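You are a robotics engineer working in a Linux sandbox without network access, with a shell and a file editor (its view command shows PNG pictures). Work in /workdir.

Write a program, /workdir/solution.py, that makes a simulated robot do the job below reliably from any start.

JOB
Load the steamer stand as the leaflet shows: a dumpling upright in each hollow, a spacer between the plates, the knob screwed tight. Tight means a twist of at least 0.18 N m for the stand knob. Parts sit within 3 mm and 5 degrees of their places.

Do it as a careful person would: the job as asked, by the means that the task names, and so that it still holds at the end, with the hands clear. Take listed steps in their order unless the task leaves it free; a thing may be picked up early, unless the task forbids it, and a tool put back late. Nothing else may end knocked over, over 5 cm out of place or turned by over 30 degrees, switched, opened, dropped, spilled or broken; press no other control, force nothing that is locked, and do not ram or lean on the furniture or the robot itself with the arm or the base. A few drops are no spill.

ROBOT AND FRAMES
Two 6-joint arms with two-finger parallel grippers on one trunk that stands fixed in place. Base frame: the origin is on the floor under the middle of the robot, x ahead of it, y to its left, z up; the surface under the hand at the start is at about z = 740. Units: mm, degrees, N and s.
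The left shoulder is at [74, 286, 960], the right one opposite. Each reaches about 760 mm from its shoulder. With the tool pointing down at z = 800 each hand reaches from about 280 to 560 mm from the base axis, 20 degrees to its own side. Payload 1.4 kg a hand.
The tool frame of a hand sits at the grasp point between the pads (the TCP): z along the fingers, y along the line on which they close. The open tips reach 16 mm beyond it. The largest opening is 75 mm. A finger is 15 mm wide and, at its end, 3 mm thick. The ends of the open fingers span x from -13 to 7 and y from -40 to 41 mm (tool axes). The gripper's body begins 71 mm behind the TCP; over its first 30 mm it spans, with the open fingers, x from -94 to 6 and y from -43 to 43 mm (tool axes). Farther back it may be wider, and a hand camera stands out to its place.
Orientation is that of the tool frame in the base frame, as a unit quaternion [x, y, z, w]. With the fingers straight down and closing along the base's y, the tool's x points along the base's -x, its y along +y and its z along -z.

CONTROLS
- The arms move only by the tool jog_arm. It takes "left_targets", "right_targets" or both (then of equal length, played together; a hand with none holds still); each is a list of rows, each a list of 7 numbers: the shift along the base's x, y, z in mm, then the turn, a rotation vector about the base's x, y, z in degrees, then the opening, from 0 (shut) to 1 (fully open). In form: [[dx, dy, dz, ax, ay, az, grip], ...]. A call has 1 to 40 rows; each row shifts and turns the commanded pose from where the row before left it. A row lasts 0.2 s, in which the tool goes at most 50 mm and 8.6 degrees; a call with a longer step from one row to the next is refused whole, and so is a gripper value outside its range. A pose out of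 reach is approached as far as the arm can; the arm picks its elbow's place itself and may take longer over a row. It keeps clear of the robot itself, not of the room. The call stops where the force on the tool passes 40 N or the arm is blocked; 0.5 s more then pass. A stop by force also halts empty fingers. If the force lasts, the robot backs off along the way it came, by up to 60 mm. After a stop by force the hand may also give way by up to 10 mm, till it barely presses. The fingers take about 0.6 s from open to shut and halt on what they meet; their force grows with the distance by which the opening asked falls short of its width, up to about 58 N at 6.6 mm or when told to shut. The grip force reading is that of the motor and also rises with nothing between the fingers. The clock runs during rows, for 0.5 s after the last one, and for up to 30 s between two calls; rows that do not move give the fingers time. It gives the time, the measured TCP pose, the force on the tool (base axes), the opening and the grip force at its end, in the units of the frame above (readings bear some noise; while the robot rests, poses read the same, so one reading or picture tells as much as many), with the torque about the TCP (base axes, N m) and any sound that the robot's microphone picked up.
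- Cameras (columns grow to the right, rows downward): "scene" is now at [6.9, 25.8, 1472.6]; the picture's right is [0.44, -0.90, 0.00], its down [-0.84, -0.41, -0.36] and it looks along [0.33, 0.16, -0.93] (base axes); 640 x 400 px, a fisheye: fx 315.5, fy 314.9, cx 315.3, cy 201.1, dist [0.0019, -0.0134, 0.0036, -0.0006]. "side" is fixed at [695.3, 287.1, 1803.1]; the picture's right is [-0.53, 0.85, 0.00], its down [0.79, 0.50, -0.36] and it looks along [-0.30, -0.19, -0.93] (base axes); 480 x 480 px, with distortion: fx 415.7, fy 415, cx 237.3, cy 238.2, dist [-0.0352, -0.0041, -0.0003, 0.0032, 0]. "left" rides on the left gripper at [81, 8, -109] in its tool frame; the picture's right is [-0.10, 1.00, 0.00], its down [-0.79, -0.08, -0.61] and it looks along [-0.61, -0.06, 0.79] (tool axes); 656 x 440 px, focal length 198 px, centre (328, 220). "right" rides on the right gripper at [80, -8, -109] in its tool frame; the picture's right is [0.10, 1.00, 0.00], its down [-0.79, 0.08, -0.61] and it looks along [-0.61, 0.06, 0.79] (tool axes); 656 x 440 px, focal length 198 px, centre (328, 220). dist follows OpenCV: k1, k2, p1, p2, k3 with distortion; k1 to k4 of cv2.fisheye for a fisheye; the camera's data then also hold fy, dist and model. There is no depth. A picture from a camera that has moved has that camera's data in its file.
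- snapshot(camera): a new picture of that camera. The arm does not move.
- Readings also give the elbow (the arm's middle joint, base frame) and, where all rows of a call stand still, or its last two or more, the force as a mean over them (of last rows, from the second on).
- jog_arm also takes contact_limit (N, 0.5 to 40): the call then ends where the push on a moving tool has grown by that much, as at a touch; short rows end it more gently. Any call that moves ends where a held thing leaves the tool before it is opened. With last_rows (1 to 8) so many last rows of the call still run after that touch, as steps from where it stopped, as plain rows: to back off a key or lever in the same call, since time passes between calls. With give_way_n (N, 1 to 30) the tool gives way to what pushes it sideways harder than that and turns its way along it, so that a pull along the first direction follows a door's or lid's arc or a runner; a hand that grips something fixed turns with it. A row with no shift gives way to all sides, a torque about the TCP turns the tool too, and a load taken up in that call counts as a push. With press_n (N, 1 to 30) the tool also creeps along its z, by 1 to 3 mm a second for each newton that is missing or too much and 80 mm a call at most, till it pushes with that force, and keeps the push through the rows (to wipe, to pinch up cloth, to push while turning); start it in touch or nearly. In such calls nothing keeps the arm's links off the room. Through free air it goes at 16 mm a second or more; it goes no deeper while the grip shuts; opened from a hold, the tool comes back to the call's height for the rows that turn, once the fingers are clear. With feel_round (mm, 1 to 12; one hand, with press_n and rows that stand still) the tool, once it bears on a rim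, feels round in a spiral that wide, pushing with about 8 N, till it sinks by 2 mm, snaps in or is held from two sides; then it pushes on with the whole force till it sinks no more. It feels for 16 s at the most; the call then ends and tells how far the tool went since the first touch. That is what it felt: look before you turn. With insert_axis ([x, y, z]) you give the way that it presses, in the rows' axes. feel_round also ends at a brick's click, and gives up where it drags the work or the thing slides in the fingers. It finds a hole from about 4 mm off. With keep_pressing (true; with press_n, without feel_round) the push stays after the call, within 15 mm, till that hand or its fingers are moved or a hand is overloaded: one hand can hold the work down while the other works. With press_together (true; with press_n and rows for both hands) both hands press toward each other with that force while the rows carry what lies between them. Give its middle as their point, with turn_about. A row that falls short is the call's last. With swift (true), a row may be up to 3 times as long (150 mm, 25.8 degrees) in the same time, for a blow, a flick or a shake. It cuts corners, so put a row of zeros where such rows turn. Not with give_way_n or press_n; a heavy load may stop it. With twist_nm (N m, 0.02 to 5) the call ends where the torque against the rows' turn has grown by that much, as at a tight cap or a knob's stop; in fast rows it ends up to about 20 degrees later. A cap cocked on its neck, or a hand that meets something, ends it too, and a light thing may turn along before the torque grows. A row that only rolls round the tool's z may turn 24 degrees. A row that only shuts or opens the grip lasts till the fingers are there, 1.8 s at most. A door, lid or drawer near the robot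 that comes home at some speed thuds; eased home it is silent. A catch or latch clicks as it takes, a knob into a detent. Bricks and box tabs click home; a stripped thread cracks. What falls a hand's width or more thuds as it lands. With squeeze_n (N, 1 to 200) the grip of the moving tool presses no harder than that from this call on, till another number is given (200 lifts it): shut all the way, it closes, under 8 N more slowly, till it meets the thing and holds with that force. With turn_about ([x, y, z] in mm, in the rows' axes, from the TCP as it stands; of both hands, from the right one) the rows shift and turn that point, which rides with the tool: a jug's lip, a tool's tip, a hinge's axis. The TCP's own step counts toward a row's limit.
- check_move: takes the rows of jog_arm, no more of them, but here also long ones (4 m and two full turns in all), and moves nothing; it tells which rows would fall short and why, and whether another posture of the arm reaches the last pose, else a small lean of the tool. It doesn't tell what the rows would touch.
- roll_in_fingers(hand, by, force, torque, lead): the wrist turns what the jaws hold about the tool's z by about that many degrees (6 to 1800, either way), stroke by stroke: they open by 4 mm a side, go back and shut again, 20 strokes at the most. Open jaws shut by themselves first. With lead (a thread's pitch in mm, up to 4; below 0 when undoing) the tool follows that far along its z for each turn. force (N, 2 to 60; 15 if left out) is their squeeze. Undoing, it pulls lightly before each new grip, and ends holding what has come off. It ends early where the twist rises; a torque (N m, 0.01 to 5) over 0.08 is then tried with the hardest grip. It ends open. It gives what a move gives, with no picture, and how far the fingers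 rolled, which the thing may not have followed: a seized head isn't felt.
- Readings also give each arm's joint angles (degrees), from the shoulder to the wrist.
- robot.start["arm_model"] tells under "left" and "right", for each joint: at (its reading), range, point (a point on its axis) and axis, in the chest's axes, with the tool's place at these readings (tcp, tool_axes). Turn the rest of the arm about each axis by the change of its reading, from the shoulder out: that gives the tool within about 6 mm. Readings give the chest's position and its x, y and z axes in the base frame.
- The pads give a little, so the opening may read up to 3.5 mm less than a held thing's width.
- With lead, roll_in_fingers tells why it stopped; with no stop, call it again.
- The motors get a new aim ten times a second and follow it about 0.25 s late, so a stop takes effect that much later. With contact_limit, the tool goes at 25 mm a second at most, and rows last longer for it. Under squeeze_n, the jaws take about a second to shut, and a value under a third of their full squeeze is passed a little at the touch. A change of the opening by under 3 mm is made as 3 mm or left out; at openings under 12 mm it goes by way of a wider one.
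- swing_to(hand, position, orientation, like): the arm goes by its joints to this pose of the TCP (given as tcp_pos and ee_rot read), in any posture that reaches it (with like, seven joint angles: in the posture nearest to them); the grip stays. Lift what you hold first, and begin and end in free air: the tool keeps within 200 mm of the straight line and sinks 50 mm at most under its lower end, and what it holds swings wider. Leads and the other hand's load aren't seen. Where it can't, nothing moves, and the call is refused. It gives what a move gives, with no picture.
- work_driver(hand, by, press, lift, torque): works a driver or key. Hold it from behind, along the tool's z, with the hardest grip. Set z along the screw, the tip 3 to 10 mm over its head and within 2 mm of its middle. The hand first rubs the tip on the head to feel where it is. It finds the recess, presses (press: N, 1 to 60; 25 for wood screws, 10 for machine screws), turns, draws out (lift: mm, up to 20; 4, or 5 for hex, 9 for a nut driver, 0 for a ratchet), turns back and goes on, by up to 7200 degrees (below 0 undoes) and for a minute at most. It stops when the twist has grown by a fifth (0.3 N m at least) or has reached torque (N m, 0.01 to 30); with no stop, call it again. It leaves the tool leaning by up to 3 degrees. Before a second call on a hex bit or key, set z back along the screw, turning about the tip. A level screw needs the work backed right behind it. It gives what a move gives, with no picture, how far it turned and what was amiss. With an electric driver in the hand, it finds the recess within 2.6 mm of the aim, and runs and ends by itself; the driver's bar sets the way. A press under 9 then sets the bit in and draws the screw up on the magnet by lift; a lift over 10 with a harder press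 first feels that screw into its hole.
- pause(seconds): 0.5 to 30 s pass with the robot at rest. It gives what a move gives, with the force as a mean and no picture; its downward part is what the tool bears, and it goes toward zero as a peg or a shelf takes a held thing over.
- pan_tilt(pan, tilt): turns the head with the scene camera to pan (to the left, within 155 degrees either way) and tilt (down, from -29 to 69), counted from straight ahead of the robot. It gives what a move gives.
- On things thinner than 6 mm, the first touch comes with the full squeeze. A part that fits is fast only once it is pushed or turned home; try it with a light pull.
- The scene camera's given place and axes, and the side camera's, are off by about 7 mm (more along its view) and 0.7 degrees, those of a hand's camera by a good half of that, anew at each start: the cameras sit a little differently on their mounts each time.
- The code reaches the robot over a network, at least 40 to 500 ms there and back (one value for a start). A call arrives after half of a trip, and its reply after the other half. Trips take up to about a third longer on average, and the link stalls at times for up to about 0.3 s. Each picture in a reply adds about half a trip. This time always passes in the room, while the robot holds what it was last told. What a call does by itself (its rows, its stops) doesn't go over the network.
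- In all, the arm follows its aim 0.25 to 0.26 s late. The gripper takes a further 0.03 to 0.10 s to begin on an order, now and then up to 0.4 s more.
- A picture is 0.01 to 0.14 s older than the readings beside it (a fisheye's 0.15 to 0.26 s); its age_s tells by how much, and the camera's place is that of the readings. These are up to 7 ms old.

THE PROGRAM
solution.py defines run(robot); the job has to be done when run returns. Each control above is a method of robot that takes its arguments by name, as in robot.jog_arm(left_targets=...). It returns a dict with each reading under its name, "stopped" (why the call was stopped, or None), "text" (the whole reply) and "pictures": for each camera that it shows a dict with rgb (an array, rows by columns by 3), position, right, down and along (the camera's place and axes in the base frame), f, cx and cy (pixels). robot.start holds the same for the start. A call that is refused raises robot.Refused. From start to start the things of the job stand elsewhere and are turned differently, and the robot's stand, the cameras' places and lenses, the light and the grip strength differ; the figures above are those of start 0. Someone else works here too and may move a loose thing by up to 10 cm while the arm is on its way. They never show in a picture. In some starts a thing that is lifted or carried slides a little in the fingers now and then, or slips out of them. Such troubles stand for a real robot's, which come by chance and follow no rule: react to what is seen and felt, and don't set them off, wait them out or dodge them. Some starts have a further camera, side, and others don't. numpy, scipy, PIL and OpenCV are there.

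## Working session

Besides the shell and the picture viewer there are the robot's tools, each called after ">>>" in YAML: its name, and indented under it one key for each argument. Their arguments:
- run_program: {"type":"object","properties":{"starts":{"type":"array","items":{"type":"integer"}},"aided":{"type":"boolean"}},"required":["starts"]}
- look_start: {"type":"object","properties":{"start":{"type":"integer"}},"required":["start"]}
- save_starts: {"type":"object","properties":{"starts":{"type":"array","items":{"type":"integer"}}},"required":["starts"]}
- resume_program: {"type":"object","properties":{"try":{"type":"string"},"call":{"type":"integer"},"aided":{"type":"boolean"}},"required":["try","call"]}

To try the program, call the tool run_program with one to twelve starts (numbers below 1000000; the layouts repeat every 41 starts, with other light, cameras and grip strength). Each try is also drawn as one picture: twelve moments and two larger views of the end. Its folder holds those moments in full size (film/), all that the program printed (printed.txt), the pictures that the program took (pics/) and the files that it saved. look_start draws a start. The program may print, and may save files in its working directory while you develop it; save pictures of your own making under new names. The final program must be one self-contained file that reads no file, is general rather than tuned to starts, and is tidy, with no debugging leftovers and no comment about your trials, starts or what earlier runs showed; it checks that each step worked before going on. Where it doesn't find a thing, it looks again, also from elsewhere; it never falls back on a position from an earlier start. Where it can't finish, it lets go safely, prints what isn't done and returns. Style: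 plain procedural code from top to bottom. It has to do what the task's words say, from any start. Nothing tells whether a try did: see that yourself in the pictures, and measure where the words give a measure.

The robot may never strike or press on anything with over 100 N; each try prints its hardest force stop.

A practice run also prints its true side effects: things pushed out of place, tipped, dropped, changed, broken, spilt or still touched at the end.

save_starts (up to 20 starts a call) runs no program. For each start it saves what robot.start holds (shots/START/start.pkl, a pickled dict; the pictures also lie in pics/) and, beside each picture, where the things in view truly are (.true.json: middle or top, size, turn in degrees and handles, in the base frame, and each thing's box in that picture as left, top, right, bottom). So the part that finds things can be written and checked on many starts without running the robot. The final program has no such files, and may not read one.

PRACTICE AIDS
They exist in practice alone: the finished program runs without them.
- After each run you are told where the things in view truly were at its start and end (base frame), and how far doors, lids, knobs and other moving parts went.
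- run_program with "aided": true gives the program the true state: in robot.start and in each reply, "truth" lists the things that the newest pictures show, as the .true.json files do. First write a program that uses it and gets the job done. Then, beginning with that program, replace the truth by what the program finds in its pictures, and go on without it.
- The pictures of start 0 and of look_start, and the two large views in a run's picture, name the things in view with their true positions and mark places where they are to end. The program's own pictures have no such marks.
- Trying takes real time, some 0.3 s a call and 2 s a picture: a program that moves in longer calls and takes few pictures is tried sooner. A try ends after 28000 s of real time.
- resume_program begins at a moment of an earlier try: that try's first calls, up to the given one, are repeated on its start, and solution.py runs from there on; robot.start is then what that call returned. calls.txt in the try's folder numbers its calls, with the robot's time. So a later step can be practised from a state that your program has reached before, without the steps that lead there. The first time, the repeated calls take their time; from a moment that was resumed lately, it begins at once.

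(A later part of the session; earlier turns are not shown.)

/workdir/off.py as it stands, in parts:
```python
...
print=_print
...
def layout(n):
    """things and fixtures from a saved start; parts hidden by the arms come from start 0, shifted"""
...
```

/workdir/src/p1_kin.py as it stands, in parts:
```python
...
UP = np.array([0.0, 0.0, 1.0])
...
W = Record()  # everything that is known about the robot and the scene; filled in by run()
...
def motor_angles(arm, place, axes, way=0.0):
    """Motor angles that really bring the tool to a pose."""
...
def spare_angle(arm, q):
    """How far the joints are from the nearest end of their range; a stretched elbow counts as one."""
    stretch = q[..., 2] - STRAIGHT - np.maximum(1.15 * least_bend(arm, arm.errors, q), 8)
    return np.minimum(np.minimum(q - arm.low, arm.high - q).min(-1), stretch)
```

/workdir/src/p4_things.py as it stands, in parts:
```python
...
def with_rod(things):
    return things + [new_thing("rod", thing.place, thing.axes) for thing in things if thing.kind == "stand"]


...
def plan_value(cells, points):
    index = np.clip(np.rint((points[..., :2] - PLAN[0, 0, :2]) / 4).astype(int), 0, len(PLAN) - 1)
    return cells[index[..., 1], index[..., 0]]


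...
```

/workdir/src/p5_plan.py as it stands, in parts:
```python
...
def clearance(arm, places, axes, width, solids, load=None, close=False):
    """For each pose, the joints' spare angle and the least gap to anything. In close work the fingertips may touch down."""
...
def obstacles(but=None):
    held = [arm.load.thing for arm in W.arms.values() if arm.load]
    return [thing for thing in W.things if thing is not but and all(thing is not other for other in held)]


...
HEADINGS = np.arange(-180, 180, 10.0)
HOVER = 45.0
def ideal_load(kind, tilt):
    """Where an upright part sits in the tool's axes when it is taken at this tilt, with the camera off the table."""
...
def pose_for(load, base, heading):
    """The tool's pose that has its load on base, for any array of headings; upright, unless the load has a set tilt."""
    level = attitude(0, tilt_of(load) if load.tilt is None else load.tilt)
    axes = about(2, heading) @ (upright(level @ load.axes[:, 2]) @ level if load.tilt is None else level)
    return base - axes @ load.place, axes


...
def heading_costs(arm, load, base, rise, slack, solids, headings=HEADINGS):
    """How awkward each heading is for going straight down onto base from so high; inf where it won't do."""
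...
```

```bash
cd /workdir && cat src/p7_job.py off.py
```

```text
# ---------------------------------------------------------------- planning a transfer

def ways_to_put(kind, base, rise):
    """Every arm and hold that can lower such a part onto base, with the cost of each heading."""
    ways, solids = [], [thing for thing in obstacles() if thing not in astray()]
    for arm in W.arms.values():
        for rank, tilt in enumerate(HOLDS[kind].tilts):
            load = ideal_load(kind, tilt)
            costs = heading_costs(arm, load, base, rise, HOLDS[kind].slack / 2, solids) + HOLDS[kind].reluctance * rank
            if np.isfinite(costs.min()):
                ways.append(Record(arm=arm, load=load, costs=costs))
    return ways


def ways_to_screw():
    """Every arm and hold that gives the knob long strokes; it is put on where a stroke begins."""
    ways = []
    for arm in W.arms.values():
        for rank, tilt in enumerate(HOLDS["knob"].tilts[:4]):
            load = ideal_load("knob", tilt)
            first, last = stroke_range(arm, load)
            if first - last > 80:
                costs = np.where(abs(wrap(HEADINGS - first + 10)) <= 5, 1200 / (first - last) + 0.2 * rank, np.inf)
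                ways.append(Record(arm=arm, load=load, costs=costs))
    return ways


def best_transfer(thing, ways, yaw=None):
    """The cheapest way that can also pick the thing up, with the heading for that; or None."""
    best = None
    for way in sorted(ways, key=lambda way: way.costs.min()):
        if best and way.costs.min() + 3.8 > best.cost:
            break
        spin = 0 if yaw is None else wrap(yaw - yaw_of(thing), 90)
        picks = heading_costs(way.arm, way.load, thing.place, HOVER, HOLDS[thing.kind].slack, obstacles(thing), HEADINGS - spin)
        total = picks[:, None] + way.costs + abs(wrap(HEADINGS[:, None] - HEADINGS)) / 400
        if yaw is not None:
            total[(HEADINGS[:, None] - HEADINGS) % 90 != 0] = np.inf
        if np.isfinite(total.min()) and (best is None or total.min() < best.cost):
            best = Record(**vars(way), cost=total.min(), thing=thing, pick=HEADINGS[np.argmin(total.min(1))] - spin)
    return best


def best_heading(arm, base, rise, yaw=None):
    """The handiest heading for lowering the part that is held onto base."""
    headings = HEADINGS
    if yaw is not None:
        headings = yaw - yaw_of(in_room(arm.load, pose_for(arm.load, base, 0.0))) + np.arange(0, 360, 90)
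    now = bearing(tool_pose(arm)[1][:, 1]) - 90
    costs = heading_costs(arm, arm.load, base, rise, HOLDS[arm.load.kind].slack / 2, obstacles(), headings)
    if not np.isfinite(costs.min()):
        raise Trouble(f"the {arm.load.kind} cannot be put in its place as it is held")
    return headings[np.argmin(costs + abs(wrap(headings - now)) / 400)]


def reach_costs(arm, load, bases):
    """How awkward it is for the joints alone to take a part from each of these places."""
    headings = bearing(bases - arm.foot)[:, None] + np.arange(-90, 91, 30)
    places, axes = pose_for(load, bases[:, None], headings)
    spare = np.minimum(*(spare_angle(arm, motor_angles(arm, places + up * UP, axes)) for up in (0, HOVER))).max(1)
    return np.where(spare > 3, 60 / np.clip(spare, 3, 25), np.inf)


def free_places(thing):
    """Where a part could be put, and what speaks against each place; dumplings belong on the leaf."""
    step = 2 if thing.kind == "stand" else 4
    places = PLAN[::step, ::step].reshape(-1, 3)
    on_leaf = plan_value(W.room_on_leaf, places) * (thing.kind == "dumpling")
    room = np.maximum(plan_value(W.room_on_table, places), on_leaf) - RADIUS[thing.kind]
    for other in obstacles(thing):
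        radii = sum(RADIUS["plate" if kind == "stand" else kind] for kind in (thing.kind, other.kind))
        room = np.minimum(room, length((places - other.place)[:, :2]) - radii)
    costs = 2.5 * ramp(room, 40, 12) + 12 * (on_leaf <= 0) * (thing.kind == "dumpling")
    return (places + 4 * UP * (on_leaf > 0)[:, None])[room > 10], costs[room > 10]


def bases_at(places, load):
    """Where a load's base is as it touches down at these places."""
    return places if load.tilt is None else places - UP * (CLOUDS[load.kind] @ (attitude(0, load.tilt) @ load.axes)[2]).min()


def best_put(arm, load, thing, places, costs, then=None):
    """The cheapest of the most promising places, as cost, base and heading. A hold that has to work there next is given as load and turn."""
    best, bases, costs = (np.inf, None, None), bases_at(places, load), costs.copy()
    for _ in range(24):
        n = np.argmin(costs)
        if not costs[n] + 3.8 < best[0]:
            break
        puts = sum(heading_costs(arm, hold, bases[n], HOVER, HOLDS[thing.kind].slack, obstacles(thing), HEADINGS + turned)
                   for hold, turned in [(load, 0)] + ([then] if then else []))
        best = min(best, (costs[n] + puts.min(), bases[n], HEADINGS[np.argmin(puts)]), key=lambda option: option[0])
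        costs[length(places - places[n]) < (20 if np.isfinite(puts.min()) else 35)] = np.inf
    return best


def shift_thing(thing, places, wishes):
    """Move a loose part to one of these places; wishes gives the cost of each."""
    options = []
    for arm in W.arms.values():
        for rank, tilt in enumerate(HOLDS[thing.kind].tilts):
            load = ideal_load(thing.kind, tilt)
            picks = heading_costs(arm, load, thing.place, HOVER, HOLDS[thing.kind].slack, obstacles(thing))
            if np.isfinite(picks.min()):
                costs = wishes + reach_costs(arm, load, places) + picks.min() + 0.3 * HOLDS[thing.kind].reluctance * rank
                options.append((costs, arm, load, HEADINGS[np.argmin(picks)]))
    best = None
    for costs, arm, load, pick in sorted(options, key=lambda option: option[0].min()):
        if best is None or costs.min() + 3.8 < best[0]:
            cost, place, put = best_put(arm, load, thing, places, costs)
            if np.isfinite(cost) and (best is None or cost < best[0]):
                best = cost, arm, load, pick, place, put
    if best is None:
        raise Trouble(f"neither arm can move the {thing.kind}")
    _, arm, load, pick, place, put = best
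    note("SHIFT", thing.kind, thing.place, "->", place, arm.name, "tilt %.0f" % tilt_of(load), pick, put, "cost %.1f" % best[0])
    if hover_over(arm, thing, load, pick):
        take(arm, thing, load, pick)
        put_down(arm, place, put)


def set_aside(arm):
    """Put what the hand holds down on a free place nearby."""
    places, cramped = free_places(arm.load.thing)
    costs = cramped + reach_costs(arm, arm.load, bases_at(places, arm.load)) + length(places - tool_pose(arm)[0]) / 150
    cost, base, heading = best_put(arm, arm.load, arm.load.thing, places, costs)
    if not np.isfinite(cost):
        raise Trouble(f"there is no place to put the {arm.load.kind} down")
    arm.load.thing.sure = False
    put_down(arm, base, heading)


def set_upright(thing):
    """Pitch a fallen part up by a right angle, from where it rights itself; or first lay it so that the hand can."""
    places, cramped = free_places(thing)
    lean, pointing = lean_of(thing), bearing(thing.axes[:, 2])
    alike = HEADINGS[::3] if lean > 150 else [0, 180] if thing.kind == "spacer" else [0]
    twins = [(way, resting(thing.kind, waist_of(thing), about(2, way) @ about(1, lean))) for way in pointing + np.array(alike)]
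    for first, last, side in [(50, -40, 180), (-40, 50, 0)] + [(tilt, tilt, side) for tilt in (0, 25, 45) for side in (0, 180)]:
        for arm in sorted(W.arms.values(), key=lambda arm: length(thing.place - arm.foot)):
            load = fallen_load(twins[0][1], twins[0][0] + side, first)
            picks = [heading_costs(arm, load, twin.place, HOVER, HOLDS[thing.kind].slack, obstacles(thing), np.array([way + side]))[0] for way, twin in twins]
            if not np.isfinite(min(picks)):
                continue
            way, twin = twins[np.argmin(picks)]
            pitched = Record(**{**vars(load), "tilt": last})
            then = (fallen_load(twin, way + 180, 50), 180 - side) if first == last else None
            costs = cramped / 2 + reach_costs(arm, pitched, bases_at(places, pitched)) + length(places - thing.place) / 150
            cost, base, heading = best_put(arm, pitched, thing, places, costs, then)
            if np.isfinite(cost):
                note("UPRIGHT", thing.kind, thing.place, lean, way, "->", base, arm.name, first, last, side, heading, "cost %.1f %.1f" % (min(picks), cost))
                thing.place, thing.axes = twin.place, twin.axes
                if hover_over(arm, thing, load, way + side):
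                    take(arm, thing, load, way + side)
                    arm.load.tilt = last
                    put_down(arm, bases_at(at_height(base, support_height(thing.kind, base)), arm.load), heading)
                return
    raise Trouble(f"neither arm can set the fallen {thing.kind} upright")


def bring_nearer(thing, ways):
    """Stand a part where one of these ways can pick it up."""
    places, cramped = free_places(thing)
    wishes = np.min([np.minimum(reach_costs(way.arm, way.load, places), length(places - way.arm.foot) / 10) + way.costs.min() for way in ways], 0)
    away = length(places - thing.place)
    shift_thing(thing, places, wishes + cramped + away / 300 + 99 * (away < 30))


def fetch(kind, ways, yaw=None):
    """Pick up the handiest part of a kind, after bringing one within reach if need be. Returns the arm."""
    for arm in W.arms.values():
        if arm.load and arm.load.kind == kind and arm.load.tilt is None:
            return arm
        if arm.load:
            set_aside(arm)
    if not ways:
        raise Trouble(f"neither arm can put the {kind} in its place")
    for _ in range(10):
        urgent = [thing for thing in loose(kind) if thing in astray() or lean_of(thing) > 20 or not thing.sure]
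        things = sorted(urgent or loose(kind), key=lambda thing: (lean_of(thing) < 20, length(thing.place - W.stand.place)))
        if not things:
            raise Trouble(f"no {kind} has been found")
        if lean_of(things[0]) > 20:
            set_upright(things[0])
            continue
        plans = [plan for plan in (best_transfer(thing, ways, yaw) for thing in things[:4]) if plan]
        plan = min(plans, key=lambda plan: plan.cost + things.index(plan.thing) / 2, default=None)
        if plan is None or plan.cost > min(way.costs.min() for way in ways) + 16:
            bring_nearer(things[0], ways)
            continue
        note("FETCH", kind, plan.thing.place, plan.arm.name, "tilt %.0f" % tilt_of(plan.load), "pick %.0f" % plan.pick, "cost %.1f" % plan.cost)
        if hover_over(plan.arm, plan.thing, plan.load, plan.pick):
            take(plan.arm, plan.thing, plan.load, plan.pick)
            return plan.arm
    raise Trouble(f"no {kind} could be brought within reach")


# ---------------------------------------------------------------- the steps of the job

def stand_cost(places):
    near, far = np.sort([length((places - arm.foot)[..., :2]) for arm in W.arms.values()], 0)
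    return np.maximum(near - 365, 0) / 5 + np.maximum(310 - near, 0) / 5 + np.maximum(far - 400, 0) / 40


def place_stand():
    """Move the stand to where the arms can work from above its rod."""
    if "stand" in missing():
        raise Trouble("the stand has not been found")
    empty_hands()
    places, cramped = free_places(W.stand)
    wishes = stand_cost(places) + cramped + length(places - W.stand.place) / 100
    if stand_cost(W.stand.place) > wishes.min() + 2 + W.stand_moves:
        W.stand_moves += 1
        shift_thing(W.stand, places, wishes)
    else:
        W.stand.done = True


def add_plate():
    near = min(W.arms.values(), key=lambda arm: length(W.stand.place - arm.foot))
    yaw = yaw_of(stack("plate")[0]) if stack("plate") else bearing(W.stand.place - near.foot)
    rise = (rod_top() - seat())[2] + 22
    arm = fetch("plate", ways_to_put("plate", seat(), rise), yaw)
    thread_on(arm, best_heading(arm, seat(), rise, yaw), yaw)


def twist_of_top_plate():
    return wrap(yaw_of(stack("plate")[0]) - yaw_of(stack("plate")[-1]), 90)


def turn_plate():
    """Turn the empty top plate on the rod till its hollows lie over those of the first."""
    plate, twist = stack("plate")[-1], twist_of_top_plate()
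    rise, load, solids = rod_top()[2] - plate.place[2] + 22, ideal_load("plate", HOLDS["plate"].tilts[0]), obstacles(plate)
    costs = {name: sum(heading_costs(arm, load, plate.place, rise, HOLDS["plate"].slack, solids, HEADINGS + turned) for turned in (0, twist))
             for name, arm in W.arms.items()}
    arm = W.arms[min(costs, key=lambda name: costs[name].min())]
    if not np.isfinite(costs[arm.name].min()):
        raise Trouble("neither arm can turn the top plate")
    heading = HEADINGS[np.argmin(costs[arm.name])]
    make_room_for(arm)
    jaws(arm, HOLDS["plate"].width + HOLDS["plate"].slack)
    travel(arm, *pose_for(load, plate.place + rise * UP, heading))
    spot_stand(look(arm))
    glide(arm, *pose_for(load, plate.place + 14 * UP, heading))
    come_down(arm, *pose_for(load, plate.place, heading), (2.5, 2.2), load.place)
    grip(arm, plate, load)
    glide(arm, *pose_for(load, plate.place + UP, heading + twist), 0.3, False)
    let_go(arm, plate.place)
    leave_rod(arm)


def add_spacer():
    rise = (rod_top() - seat())[2] + 22
    arm = fetch("spacer", ways_to_put("spacer", seat(), rise))
    thread_on(arm, best_heading(arm, seat(), rise))


def add_dumpling():
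    number = empty_hollows()[0]
    arm = fetch("dumpling", ways_to_put("dumpling", hollows()[number], HOVER))
    nest(arm, number, best_heading(arm, hollows()[number], HOVER))


def add_knob():
    arm = fetch("knob", ways_to_screw())
    onto_rod(arm, stroke_range(arm, arm.load)[0])
    knob = arm.load.thing
    knob.place, knob.done, W.turned = seat() + THREAD_LENGTH * UP, True, 0.0
    screw_tight(arm, ideal_load("knob", tilt_of(arm.load)))


def tighten_knob():
    """Take up the screwing again with the knob already on the rod."""
    way = min(ways_to_screw(), key=lambda way: way.costs.min(), default=None)
    if way is None:
        raise Trouble("neither arm can turn the knob")
    make_room_for(way.arm)
    jaws(way.arm, HOLDS["knob"].width + HOLDS["knob"].slack)
    place, axes = pose_for(way.load, stack("knob")[0].place, stroke_range(way.arm, way.load)[0])
    travel(way.arm, place + 30 * UP, axes)
    screw_tight(way.arm, way.load)


def next_kind():
    """The kind of part that the leaflet asks for next; None once all are on."""
    plates, spacers = len(stack("plate")), len(stack("spacer"))
    if not stack("stand"):
        return "stand"
    if plates and empty_hollows():
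        return "dumpling"
    if plates < COUNT["plate"]:
        return "plate" if plates == spacers else "spacer"
    return None if stack("knob") else "knob"


def next_step():
    """What is to be done next; None when all is done."""
    if stack("plate") and len(empty_hollows()) == 4 and abs(twist_of_top_plate()) > 3.5:
        return turn_plate
    steps = {"stand": place_stand, "plate": add_plate, "dumpling": add_dumpling, "spacer": add_spacer, "knob": add_knob}
    return steps[next_kind()] if next_kind() else None if W.tight else tighten_knob


# ---------------------------------------------------------------- searching and recovering

def missing():
    return [kind for kind in COUNT if sum(thing.kind == kind for thing in W.things) < COUNT[kind]]


def welcome(found):
    """Take in a part that a search has turned up, unless it cannot be there."""
    level = support_height(found.kind, found.place)
    others = [other for other in obstacles() if other.place[2] + HEIGHT[other.kind] > level and not lies_on(other, found.kind, found.place)]
    apart = all(length((waist_of(found) - waist_of(other))[:2]) > 0.8 * (RADIUS[found.kind] + RADIUS[other.kind]) for other in others)
    mirage = sum(other.kind == found.kind and length(other.place - found.place) < 12 for other in W.mirages) > 2
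    if found.kind in missing() and apart and not mirage and plan_value(W.on_table, found.place):
        found.sure = found.sure or not W.surveyed
        W.things.append(found)
        W.stand = found if found.kind == "stand" else W.stand
        note("found", found.kind, found.place, lean_of(found), vs_truth(found))


def search_rod(view, kind):
    """Take in a part that has slipped from the fingers and down the rod."""
    guess = new_thing(kind, seat() + THREAD_LENGTH * UP * (kind == "knob"))
    if kind == "plate":
        found, holes = fit_holes(view, guess, SLIDING_AND_SPINNING, [new_thing("rod", W.stand.place)])
        guess.axes, guess.done = about(2, yaw_of(found)), holes >= 9
    else:
        found, seen, fits = fit_outline(view, guess, SINKING)
        guess.done = seen > 0.4 and fits > 0.6 and length(found.place - guess.place) < 5
    note("on the rod?", kind, guess.done, found.place - guess.place, vs_truth(guess))
    if guess.done:
        W.things.append(guess)


def search_plate(view, plate):
    """Take in the small parts that lie on a plate."""
    for kind in set(missing()) & set(FALLEN):
        others = in_the_way(view, kind, plate.place)
        if kind == "dumpling":
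            candidates = [scan_for_dumpling(view, plate, others)]
        else:
            candidates = [identify(view, kind, found.place, others) for found in find_shapes(view, kind, plate.place, 70, others, plate.place[2] + 7)[:2]]
        for found in candidates:
            if found and lies_on(plate, kind, found.place):
                found.sure = True
                welcome(found)


def search_view(view):
    """Take in the missing parts that a picture shows."""
    def close_to(place):
        offset = place - view.place
        return view.camera in HANDS and length(offset) < 330 and unit(offset) @ view.axes[:, 2] > 0.65

    if stack("stand") and not W.stand_lost and close_to(seat()):
        if next_kind() in ("plate", "spacer", "knob") and next_kind() in missing() and length((W.lost_at - seat())[:2]) < 30:
            search_rod(view, next_kind())
    for plate in stack("plate")[-1:] * (not W.stand_lost) + loose("plate"):
        if close_to(plate.place):
            search_plate(view, plate)
            if plate.done and not W.stand_lost:
                for dumpling in [thing for thing in obstacles() if thing.kind == "dumpling" and thing.place[2] > plate.place[2] and lies_on(plate, "dumpling", thing.place)]:
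                    if spot(view, dumpling):
                        dumpling.done = sits_right(dumpling, 3.5 if dumpling.done else 2.3)
    for kind in missing():
        for found in find_shapes(view, kind, (450, 100), 600, obstacles() + held_things(view) if W.surveyed else ()):
            welcome(found)
    if W.stand_lost:
        top = (stack("plate") or [W.stand])[-1]
        others = [thing for thing in obstacles() if not thing.done] + held_things(view)
        for found in find_shapes(view, top.kind, top.place, 130, others, top.place[2])[:1]:
            shift = found.place - top.place
            for thing in stack():
                thing.place = thing.place + shift
            W.stand_lost, W.stand.done = False, top is not W.stand
            note("found the stand", shift, view.camera)


def search_views():
    """Pictures for a search: with the hands as they are, with the head, of each plate, then from all round."""
    for arm in W.arms.values():
        if not parked(arm):
            yield look(arm)
    plates = sorted(stack("plate")[-1:] + loose("plate"), key=lambda plate: length((plate.place - W.lost_at)[:2]))
    if stack("stand") and not W.stand_lost and length((W.lost_at - seat())[:2]) < 110:
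        yield from islice(views_of(seat()), 2)
    make_room_for(None)
    yield head_view(10, 55)
    for plate in plates if set(missing()) & set(FALLEN) else ():
        yield from islice(views_of(plate.place + DECK * UP), 3)
    make_room_for(None)
    yield head_view(-15, 62)
    yield head_view(35, 62)
    stations = [(arm, *survey_pose(arm, *station)) for arm in W.arms.values() for station in SURVEY]
    for arm, place, axes in sorted(stations, key=lambda station: (length(station[0].foot - W.lost_at), length(station[1] - W.lost_at))):
        make_room_for(arm)
        with suppress(NoWay):
            travel(arm, place + 25 * UP, axes)
            yield look(arm)


def search():
    views = search_views()
    while (missing() or W.stand_lost) and (view := next(views, None)):
        search_view(view)
    if W.stand_lost:
        raise Trouble("the search has not found the stand")


def clear_hands():
    """After a step has failed: let go of what is in its place or has left the fingers, and lift the hands clear."""
    for arm in W.arms.values():
        if arm.load and arm.load.thing.done:
            let_go(arm, arm.load.thing.place)
        elif arm.load and not still_holds(arm):
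            arm.load.thing.place = in_room(arm.load, tool_pose(arm)).place
            lose(arm.load.thing)
            arm.load, arm.bears = None, 0.0
        if arm.shut and not arm.load:
            jaws(arm, min(max(arm.width + 14, 36), JAW_SPAN))
        if not parked(arm):
            lift_clear(arm, 0)


def empty_hands():
    for arm in W.arms.values():
        if arm.load:
            set_aside(arm)


def work():
    """Take the steps in their order; after one that fails, find out how things lie and go on from there."""
    failures = in_a_row = 0
    while in_a_row or next_step():
        checkpoint()
        try:
            if in_a_row:
                clear_hands()
                search()
                if in_a_row % 2 == 0:
                    empty_hands()
            if next_step():
                next_step()()
            in_a_row = 0
        except Trouble as trouble:
            failures, in_a_row = failures + 1, in_a_row + 1
            if in_a_row > 8 or failures > 50:
                raise
            print(f"Trying again: {trouble}.")


def wake(robot):
    vars(W).clear()
    vars(W).update(robot=robot, random=np.random.default_rng(0), arms={name: new_arm(name, robot.start) for name in HANDS},
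                   lean=np.zeros(3), fit=np.zeros(79), sightings={name: [] for name in HANDS},
                   map_places=np.zeros((0, 2)), map_looks=np.zeros((0, 128), np.float32), things=[], mirages=[], surveyed=False,
                   stand=None, stand_moves=0, stand_lost=False, lost_at=np.array([450, 100, TABLE]), turned=0.0, tight=False)


def survey():
    """Map the table and find the parts."""
    view = head_view()
    map_fixtures(view)
    search_view(view)
    W.surveyed = True
    search()


def run(robot):
    wake(robot)
    try:
        calibrate()
        survey()
        work()
        print("The steamer stand is loaded and its knob is tight.")
    except Trouble as trouble:
        left = [f"{COUNT[kind] - len(stack(kind))} x {kind}" for kind in list(COUNT)[1:] if len(stack(kind)) < COUNT[kind]]
        print(f"Giving up: {trouble}. Not done: {', '.join(left + ['tightening the knob'])}.")
    if W.surveyed:
        for wind_down in (clear_hands, empty_hands, lambda: make_room_for(None)):
            with suppress(Trouble):
                wind_down()
"""offline planner test: python3 off.py STATE.pkl ... | layout numbers (perfect motion, no vision)"""
import sys,glob,time,traceback,json,pickle
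src=''.join(open(f).read() for f in sorted(glob.glob('/workdir/src/p*.py')))+open('/workdir/src/dev.py').read()
exec(compile(src,'solution.py','exec'))
REAL=dict(globals())
QUIET='-q' in sys.argv
print=_print
def note(*a):
    if a[0] in ('SHIFT','UPRIGHT') or (a[0] in ('FETCH','KNOB') and not QUIET): print('  ',len(stack()),*a)
def checkpoint(): pass
def vs_truth(t): return ''
ROWS=[0]
def send(arm,aims,**o):
    ROWS[0]+=len(aims)+2.5
    arm.aim=np.array(aims[-1]); arm.q=arm.aim.copy(); arm.force=np.zeros(3); arm.torque=np.array([0,0,max(.05,(W.turned-2000)*.014)])
def trailing(arm,q,way): return 1e-6*np.asarray(way,float)+0*q
def learn_trailing(*a): pass
def come_down(arm,place,axes,*a): glide(arm,place+14*UP,axes); glide(arm,place,axes,.15); return np.zeros(3)
def jaws(arm,opening,squeeze=None):
    arm.opening=opening; arm.width=opening or HOLDS[KIND[0]].width; arm.pinch=4; ROWS[0]+=7; return arm.width
KIND=[None]
_take=take
def take(arm,thing,*a): KIND[0]=thing.kind; return _take(arm,thing,*a)
def look(arm):
    v=Record(camera=arm.name,rgb=np.zeros((440,656,3),'f4'),lens={},focal=np.array([198.,198]),centre=np.array([327.5,219.5]),tool=tool_pose(arm),width=arm.width,doubt=0)
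    v.place,v.axes=lens_pose(arm,arm.errors,*v.tool); arm.view=v; return v
def spot(*a): return True
def spot_stand(*a): return True
def check_load(*a): pass
def fit_pleats(v,d,*a,**k): return d,1.
def fit_outline_(v,d,*a,**k): return d,1,1
class Fake:
    n=base=time=0; truth=[]
    def __init__(s,start): s.start=start
def layout(n):
    """things and fixtures from a saved start; parts hidden by the arms come from start 0, shifted"""
    def load(n):
        st=pickle.load(open(f'/workdir/shots/{n}/start.pkl','rb'))
        T={}
        for f in glob.glob(f'/workdir/shots/{n}/pics/*.true.json'):
            j=json.load(open(f))
            for t in (j if isinstance(j,list) else j['things']): T[t['name'],tuple(t['centre'])]=t
        return st,list(T.values())
    st,T=load(n); fake=Fake(st); fake.snapshot=lambda camera:st; wake(fake)
    view=new_view('scene'); classify(view); map_fixtures(view)
    K={v:k for k,v in NAMES.items()}
    for t in sorted(T,key=lambda t:'stand' not in t['name']):
        k=K[t['name']]; W.things.append(new_thing(k,at_height(t['centre'],TABLE+4*(k=='dumpling')),about(2,t['yaw']) if k=='plate' else None))
    W.stand=W.things[0]; W.surveyed=True; search_view(view)
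    for k in missing():
        while k in missing():
            P,c=free_places(new_thing(k,[0,0,0])); ref=np.mean([t.place for t in W.things if t.kind==('spacer' if k=='knob' else k)],0)
            W.things.append(new_thing(k,P[np.argmin(length(P-ref))])); print('   made up',k)
    for a in W.arms.values(): a.q=PARKED.copy(); a.aim=PARKED.copy(); look(a)
    return loose('knob')[0].place[:2].round()
if __name__=='__main__':
  real_fit=fit_outline
  for f in [a for a in sys.argv[1:] if a[0]!='-']:
    fit_outline=real_fit; d=layout(int(f)) if f.isdigit() else load_state(Fake(None),f)
    fit_outline=fit_outline_; t=time.time(); ROWS[0]=0
    print(f,d,'stand',W.stand.place[:2].round())
    try:
        while next_step(): next_step()()
    except Trouble as e: print('   TROUBLE',len(stack()),e)
    print('   cpu %.0f, motion %.0f s'%(time.time()-t,ROWS[0]/5))
```

```bash
cd /workdir && diff bak/s024/p2_motion.py src/p2_motion.py | head -40; python3 off.py 1 -q 2>&1 | tail; cat > t4.py <<'E'
import sys; sys.argv=['x']
exec(open('/workdir/off.py').read().split("if __name__")[0])
layout(1)
a=W.arms['left']
load=ideal_load('stand',20)
print(load.place, W.stand.place)
P,A=pose_for(load,W.stand.place,HEADINGS)
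q=motor_angles(a,P,A); print(q.round(1)[::4]); print(spare_angle(a,q).round(1)); print(a.low,a.high)
print(heading_costs(a,load,W.stand.place,HOVER,28,obstacles(W.stand)).round(1))
E
python3 t4.py
```

```text
14d13
<     low[2] = 18.0
58a58,61
>             if not reply["stopped"]:  # rows count from the commanded pose, so that has to be known again
>                 with suppress(W.robot.Refused):
>                     W.robot.swing_to(hand=arm.name, position=reply[arm.name + "_tcp_pos"],
>                                      orientation=reply[arm.name + "_ee_rot"], like=np.insert(arm.q, 2, 0).tolist())
127c130
<     if spare_angle(arm, plain).min() < 0:
---
>     if spare_angle(arm, plain[-1]) < 0 or spare_angle(arm, plain).min() < min(spare_angle(arm, arm.q) - 1, 0):
181d183
<     arm.opening, arm.shut = opening, squeeze is not None
183,185c185,187
<     arm.squeeze = options.get("squeeze_n", arm.squeeze)
<     send(arm, [np.clip(arm.q + trailing(arm, arm.q, 0), arm.low + 0.3, arm.high - 0.3)] * 2, **options)
<     for _ in range(4):
---
>     send(arm, [np.clip(arm.q + trailing(arm, arm.q, 0), arm.low + 0.3, arm.high - 0.3)])
>     arm.opening, arm.shut, arm.squeeze = opening, squeeze is not None, options.get("squeeze_n", arm.squeeze)
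>     for rows in (5 if arm.shut else 1, 1, 1, 1):
187,190c189,191
<         if abs(before - opening) < 1.5:
<             break
<         send(arm, [arm.aim])
<         if abs(arm.width - before) < 0.4:
---
>         with suppress(Trouble):  # dough that gives way counts as having left the fingers
>             send(arm, [arm.aim] * rows, **options)
>         if abs(arm.width - opening) < 1.5 or abs(arm.width - before) < 0.4:
191a193
>         options = {}
1 [553. -15.] stand [531.  56.]
   TROUBLE 0 neither arm can move the stand
   cpu 0, motion 0 s
[ 52.42   0.   148.45] [531.  56. 740.]
[[  26.6   71.3  -49.8  111.7   81.2 -154.8]
 [  25.7   70.3  -34.1  103.2   71.8 -115.7]
 [  25.6   69.2  -11.2   90.3   70.7  -73.4]
 [  26.4   58.3   35.    69.    79.   -32. ]
 [  27.6   54.9   41.7   62.7   92.6    7.2]
 [  28.8   64.2   23.1   78.4  105.    47. ]
 [  29.2   69.6  -19.8   95.2  110.1   89.2]
 [  28.8   70.8  -41.2  107.1  105.5  130.6]
 [  27.8   71.5  -52.4  113.1   94.2  168.5]]
[-71.6 -68.8 -65.2 -60.8 -55.8 -50.4 -44.6 -38.7 -33.  -27.5 -22.6   6.8  13.3  17.1  19.3  20.2  19.9  18.4  15.5  10.7   1.4 -24.9 -30.1 -35.7 -41.5 -47.4 -53.  -58.3
 -63.  -67.  -70.2 -72.6 -74.2 -74.9 -74.6 -73.6]
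[-148.  -88.    2.  -88.    2. -118.] [173. 118. 175.  88. 178. 118.]
[inf inf inf inf inf inf inf inf inf inf inf inf inf inf inf inf inf inf inf inf inf inf inf inf inf inf inf inf inf inf inf inf inf inf inf inf]
```

```bash
cd /workdir && cat >> t4.py <<'E'
print(clearance(a,P,A,36,obstacles(W.stand),close=True)[1].round(1))
print(clearance(a,P+45*UP,A,36,obstacles(W.stand),close=True)[1].round(1))
print(spare_angle(a,motor_angles(a,P+45*UP,A)).round(1))
for t in (20,30,40,48):
  for a in W.arms.values():
    load=ideal_load('stand',t); print(t,a.name,heading_costs(a,load,W.stand.place,HOVER,28,obstacles(W.stand)).min())
E
python3 t4.py | tail -12; diff bak/s024/p5_plan.py src/p5_plan.py; diff bak/s024/p7_job.py src/p7_job.py
```

```text
[ 0.  0.  0.  0.  0.  0.  0.  0.  0.  0.  0. -2. -2. -2. -2. -2. -2. -2. -2. -2. -2.  0.  0.  0.  0.  0.  0.  0.  0.  0.  0.  0.  0.  0.  0.  0.]
[0. 0. 0. 0. 0. 0. 0. 0. 0. 0. 0. 0. 0. 0. 0. 0. 0. 0. 0. 0. 0. 0. 0. 0. 0. 0. 0. 0. 0. 0. 0. 0. 0. 0. 0. 0.]
[-85.3 -82.5 -78.9 -74.7 -69.7 -64.3 -58.5 -52.7 -46.9 -41.4 -36.4 -32.1 -28.5 -25.9 -24.2 -23.5 -23.7 -24.9 -27.1 -30.1 -34.  -38.7 -43.9 -49.6 -55.5 -61.3 -66.9 -72.2
 -76.8 -80.7 -83.9 -86.3 -87.8 -88.5 -88.3 -87.2]
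20 left inf
20 right inf
30 left inf
30 right inf
40 left inf
40 right inf
48 left inf
48 right inf
163,164c163,164
< # jaws open, the width that they shut to and their squeeze in N, the tilts of the tool that may be
< # used (the best first), and the cost of each step down that list.
---
> # jaws open, their squeeze in N, the tilts of the tool that may be used (the best first), and the
> # cost of each step down that list.
166,170c166,170
<     "stand": Record(tips=140, width=8, slack=28, shut=0, squeeze=30, tilts=(20, 30, 40, 48), reluctance=0.5),
<     "plate": Record(tips=15.5, width=24, slack=14, shut=0, squeeze=40, tilts=(-13, -20, 0, 15, 30, 42), reluctance=0.4),
<     "spacer": Record(tips=8, width=22, slack=14, shut=0, squeeze=20, tilts=(0, -13, 15, 30, 42, 50, 54, 57, 59), reluctance=0.4),
<     "knob": Record(tips=14, width=30, slack=14, shut=0, squeeze=40, tilts=(0, 8, 15, 30, 42, 50, 55, 59), reluctance=0.4),
<     "dumpling": Record(tips=7, width=38, slack=12, shut=30, squeeze=4, tilts=(0, 12, -12, 24, 35, 45), reluctance=0.9)}
---
>     "stand": Record(tips=140, width=8, slack=28, squeeze=30, tilts=(20, 30, 40, 48), reluctance=0.5),
>     "plate": Record(tips=15.5, width=24, slack=14, squeeze=40, tilts=(-13, -20, 0, 15, 30, 42), reluctance=0.4),
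>     "spacer": Record(tips=8, width=22, slack=14, squeeze=20, tilts=(0, -13, 15, 30, 42, 50, 54, 57, 59), reluctance=0.4),
>     "knob": Record(tips=14, width=30, slack=14, squeeze=40, tilts=(0, 8, 15, 30, 42, 50, 55, 59), reluctance=0.4),
>     "dumpling": Record(tips=7, width=38, slack=12, squeeze=3, tilts=(0, 12, -12, 24, 35, 45), reluctance=0.9)}
180c180,181
<     height = max(HOLDS[kind].tips - min((FINGERTIPS - anchor) @ axes[2]), 4.6 - ([100, 0, -108] - anchor) @ axes[2])
---
>     tips = HOLDS[kind].tips - 2.5 * (kind == "dumpling" and tilt > 30)
>     height = max(tips - min((FINGERTIPS - anchor) @ axes[2]), 4.6 - ([100, 0, -108] - anchor) @ axes[2])
368c368
<                         dumpling.done = sits_right(dumpling, 3.5 if dumpling.done else 2.6)
---
>                         dumpling.done = sits_right(dumpling, 3.5 if dumpling.done else 2.3)
```

```bash
cd /workdir && cat >> t4.py <<'E'
print([(t.kind,t.place.round()) for t in W.things if t.kind in('stand','plate')]); print(with_rod(obstacles(W.stand))[-1].kind)
import inspect
E
python3 t4.py | tail -2; grep -n "def with_rod" -A6 src/p4_things.py; diff bak/s024/p4_things.py src/p4_things.py
```

```text
[('stand', array([531.,  56., 740.])), ('plate', array([395., 244., 740.])), ('plate', array([396., 465., 740.])), ('plate', array([578., 367., 740.]))]
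dumpling
83:def with_rod(things):
84-    return things + [new_thing("rod", thing.place, thing.axes) for thing in things if thing.kind == "stand"]
85-
86-
87-def hand_blocks(side, width):
88-    """The gripper as convex blocks in the tool's axes, each the corners of a lower and an upper rectangle."""
89-    def rectangle(x0, x1, y0, y1, z):
```

```bash
cd /workdir && cat > t4.py <<'E'
import sys; sys.argv=['x']
exec(open('/workdir/off.py').read().split("if __name__")[0])
layout(1)
for t in (20,30,40,48):
  for a in W.arms.values():
    load=ideal_load('stand',t); P,A=pose_for(load,W.stand.place,HEADINGS)
    print(t,a.name,P[15].round(),[ (spare_angle(a,motor_angles(a,P+u*UP,A)).max().round(1), clearance(a,P+u*UP,A,36,obstacles(W.stand),close=True)[1].max().round(1)) for u in (0,45)])
print(W.stand in W.things, [t.kind for t in obstacles(W.stand)])
for d,b,t in W.walls: print(b,t,plan_value(d,W.stand.place))
E
python3 t4.py | tail -22; sed -n 1,140p src/p4_things.py
```

```text
20 left [530.  57. 897.] [(np.float64(20.2), np.float64(0.0)), (np.float64(-23.5), np.float64(0.0))]
20 right [530.  57. 897.] [(np.float64(-54.8), np.float64(0.0)), (np.float64(-68.4), np.float64(0.0))]
30 left [529.  57. 897.] [(np.float64(47.5), np.float64(0.0)), (np.float64(37.9), np.float64(0.0))]
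30 right [529.  57. 897.] [(np.float64(3.4), np.float64(0.0)), (np.float64(-32.5), np.float64(0.0))]
40 left [527.  58. 897.] [(np.float64(66.1), np.float64(0.0)), (np.float64(59.1), np.float64(0.0))]
40 right [527.  58. 897.] [(np.float64(41.6), np.float64(0.0)), (np.float64(32.1), np.float64(0.0))]
48 left [525.  60. 896.] [(np.float64(76.1), np.float64(0.0)), (np.float64(72.5), np.float64(0.0))]
48 right [525.  60. 896.] [(np.float64(57.9), np.float64(0.0)), (np.float64(51.2), np.float64(0.0))]
True ['plate', 'dumpling', 'dumpling', 'dumpling', 'dumpling', 'spacer', 'plate', 'dumpling', 'dumpling', 'dumpling', 'dumpling', 'spacer', 'plate', 'dumpling', 'dumpling', 'knob', 'dumpling', 'dumpling']
0 753.0 98.0
0 980.0 -2.0
805 882 366.0
805 1010 454.9551


# ---------------------------------------------------------------- shapes

# Every part is round. Its outline is given as (radius, height above its base).
PROFILES = {
    "stand": [(62, 2.6), (13.5, 15), (12, 22)],
    "rod": [(4, 0), (4, 168)],
    "plate": [(63, 0), (76, 11), (84, 11), (84, 12.2), (12, 12.2), (12, 28)],
    "spacer": [(11, 0), (11, 23), (10, 24)],
    "knob": [(11, 0), (11, 9), (14.7, 13), (14.7, 29), (12, 32)],
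    "dumpling": [(12, 0), (15.8, 2.5), (18.2, 6.5), (19.2, 11.5), (18.8, 16), (16.8, 21.5), (12.8, 27), (7.5, 32), (3.2, 36), (1.5, 39)]}
HEIGHT = {kind: profile[-1][1] for kind, profile in PROFILES.items()}
RADIUS = {kind: max(r for r, _ in profile) for kind, profile in PROFILES.items()}
WAIST = {"stand": 2.6, "plate": 12.2, "spacer": 12.0, "knob": 21.0, "dumpling": 11.5}  # where each is widest
FALLEN = {"spacer": [90], "knob": [84, 180], "dumpling": [128]}  # the leans at which the small parts can lie
DECK = 12.2
HOLLOWS = 50 * toward(45 + 90.0 * np.arange(4)) + 3 * UP
STEAM_HOLES = np.array([r * toward(90.0 * k + angle) + DECK * UP for k in range(4)
                        for r, angle in [(58, 0), (66, -5), (66, 5), (75, -9), (75, 0), (75, 9)]])
PLEATS, PLEATED, PLEAT_ANGLES = 11, 0.33, np.arange(66) * 360 / 66
PLEAT_POINTS = np.array([np.interp(z, *np.array(PROFILES["dumpling"]).T[::-1]) * toward(PLEAT_ANGLES) + z * UP for z in np.arange(9, 36, 2.5)])
COUNT = {"stand": 1, "plate": 3, "spacer": 2, "knob": 1, "dumpling": 12}
NEAR = 45.0  # distances beyond this are of no interest


def surface_points(kind, around):
    return np.array([r * toward(a) + z * UP for r, z in PROFILES[kind] for a in np.arange(around) * 360 / around])


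def distance_table(kind):
    """Signed distance to a part's surface by radius and height, in half millimetres."""
    half = np.array(PROFILES[kind], np.float32)
    polygon = np.vstack([half, half[::-1] * np.float32([-1, 1])])
    return np.array([[-cv2.pointPolygonTest(polygon, (r, z), True) for z in np.arange(-NEAR, HEIGHT[kind] + NEAR, 0.5)]
                     for r in np.arange(0, RADIUS[kind] + NEAR, 0.5)])


CLOUDS = {kind: surface_points(kind, 72) for kind in PROFILES}
DISTANCES = {kind: distance_table(kind) for kind in PROFILES}


def new_thing(kind, place, axes=None):
    """A part; it is done once it is in its place, and sure once it is known which way up it is."""
    return Record(kind=kind, place=np.array(place, float), axes=np.eye(3) if axes is None else axes,
                  done=False, sure=False, tilt=None)


def on_thing(thing, points):
    return thing.place + points @ thing.axes.T


def surface_distance(thing, points):
    local = (points - thing.place) @ thing.axes
    return map_coordinates(DISTANCES[thing.kind], [2 * length(local[..., :2]), 2 * (local[..., 2] + NEAR)], order=1, mode="nearest")


def lean_of(thing):
    return np.degrees(np.arccos(np.clip(thing.axes[2, 2], -1, 1)))


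def waist_of(thing):
    return on_thing(thing, WAIST[thing.kind] * UP)


def support_height(kind, places):
    """The level that a part rests on at these places: the table, the tray's leaf or, if it is small, a plate."""
    level = TABLE + 4.0 * (plan_value(W.room_on_leaf, places) > 0)
    for plate in W.things:
        if plate.kind == "plate" and kind in FALLEN:
            off = length((places[..., None, :] - on_thing(plate, HOLLOWS))[..., :2]).min(-1)
            over = length((places - plate.place)[..., :2]) < RADIUS["plate"]
            level = np.maximum(level, over * (plate.place[2] + np.interp(off, [7, 22], [HOLLOWS[0, 2], DECK])))
    return level


def resting(kind, place, axes=np.eye(3)):
    """A part with these axes that touches down with its waist over a place."""
    height = support_height(kind, place) - (CLOUDS[kind] @ axes[2]).min() * (axes[2, 2] < 1)
    return new_thing(kind, at_height(place - WAIST[kind] * axes[:, 2], height), axes)


def with_rod(things):
    return things + [new_thing("rod", thing.place, thing.axes) for thing in things if thing.kind == "stand"]


def hand_blocks(side, width):
    """The gripper as convex blocks in the tool's axes, each the corners of a lower and an upper rectangle."""
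    def rectangle(x0, x1, y0, y1, z):
        return [(x0, y0, z), (x1, y0, z), (x1, y1, z), (x0, y1, z)]
    gap, lens = width / 2, 8 * side
    blocks = [[rectangle(-8, 7, s * gap, s * (gap + 3), 16), rectangle(-13, 7, s * gap, s * (gap + 6.5), 0)] for s in (1, -1)]
    blocks += [[rectangle(-13, 7, s * gap, s * (gap + 6.5), 0), rectangle(-66, 7, s * (gap + 2), s * (gap + 24), -62)] for s in (1, -1)]
    boxes = [(-94, 7, -gap - 24, gap + 24, -63, -72), (-94, 6, -43, 43, -72, -101), (-72, -16, -28, 28, -101, -200),
             (-16, 78, lens - 9, lens + 9, -118, -130), (75, 100, lens - 13, lens + 13, -108, -134)]
    return np.array(blocks + [[rectangle(*box[:4], box[4]), rectangle(*box[:4], box[5])] for box in boxes], float)


# ---------------------------------------------------------------- seeing the parts

def ramp(value, zero, one):
    return np.clip((value - zero) / (one - zero), 0, 1)


def classify(view):
    """Grade each pixel as pale (steel, dough), brass, dark or leaf, with the table's red as the standard."""
    table = table_mask(view) > 0
    standard = np.median(view.rgb[table], 0) if table.sum() > 2000 else np.float32([110, 62, 53])
    red, green, blue = np.moveaxis(cv2.GaussianBlur(view.rgb, (0, 0), 0.5) * np.float32([110, 62, 53]) / standard + 0.5, -1, 0)
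    dark = ramp(np.maximum(red, green), 78, 36)
    leaf = ramp(red / green, 0.98, 0.74) * ramp(blue / green, 0.85, 0.7)
    pale = ramp(green / red, 0.66, 0.88) * (1 - leaf)
    brass = ramp(blue / green, 0.72, 0.4) * ramp(red / green, 1.0, 1.15)
    view.grades = {"leaf": leaf, "spacer": brass, "knob": np.maximum(dark, pale * ramp(green, 110, 80)),
                   "plate": pale, "stand": pale, "dumpling": pale * (1 - dark),
                   "table": 1 - np.maximum.reduce([pale, brass, dark, leaf])}


def paint(mask, view, points, border):
    hull = cv2.convexHull(np.clip(np.round(project(view, points)), -5000, 5000).astype(np.int32))
    cv2.fillConvexPoly(mask, hull, 0)
    cv2.polylines(mask, [hull], True, 0, 2 * border + 1)


def in_sight(view, others):
    """1 where a pixel shows neither the gripper nor one of these things."""
    mask = np.ones(view.rgb.shape[:2], np.float32)
    if view.camera in HANDS:
        place, axes = view.tool
        for block in hand_blocks(W.arms[view.camera].side, view.width)[:7]:
            paint(mask, view, place + block.reshape(-1, 3) @ axes.T, 2)
    for other in with_rod(others):
        points = on_thing(other, CLOUDS[other.kind][::3])
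        if ((points - view.place) @ view.axes[:, 2]).min() > 15:
            paint(mask, view, points, 1)
    return mask


def outline(view, thing, count=80):
    """Points of a thing that make its silhouette, and the outward normals there in the picture."""
```

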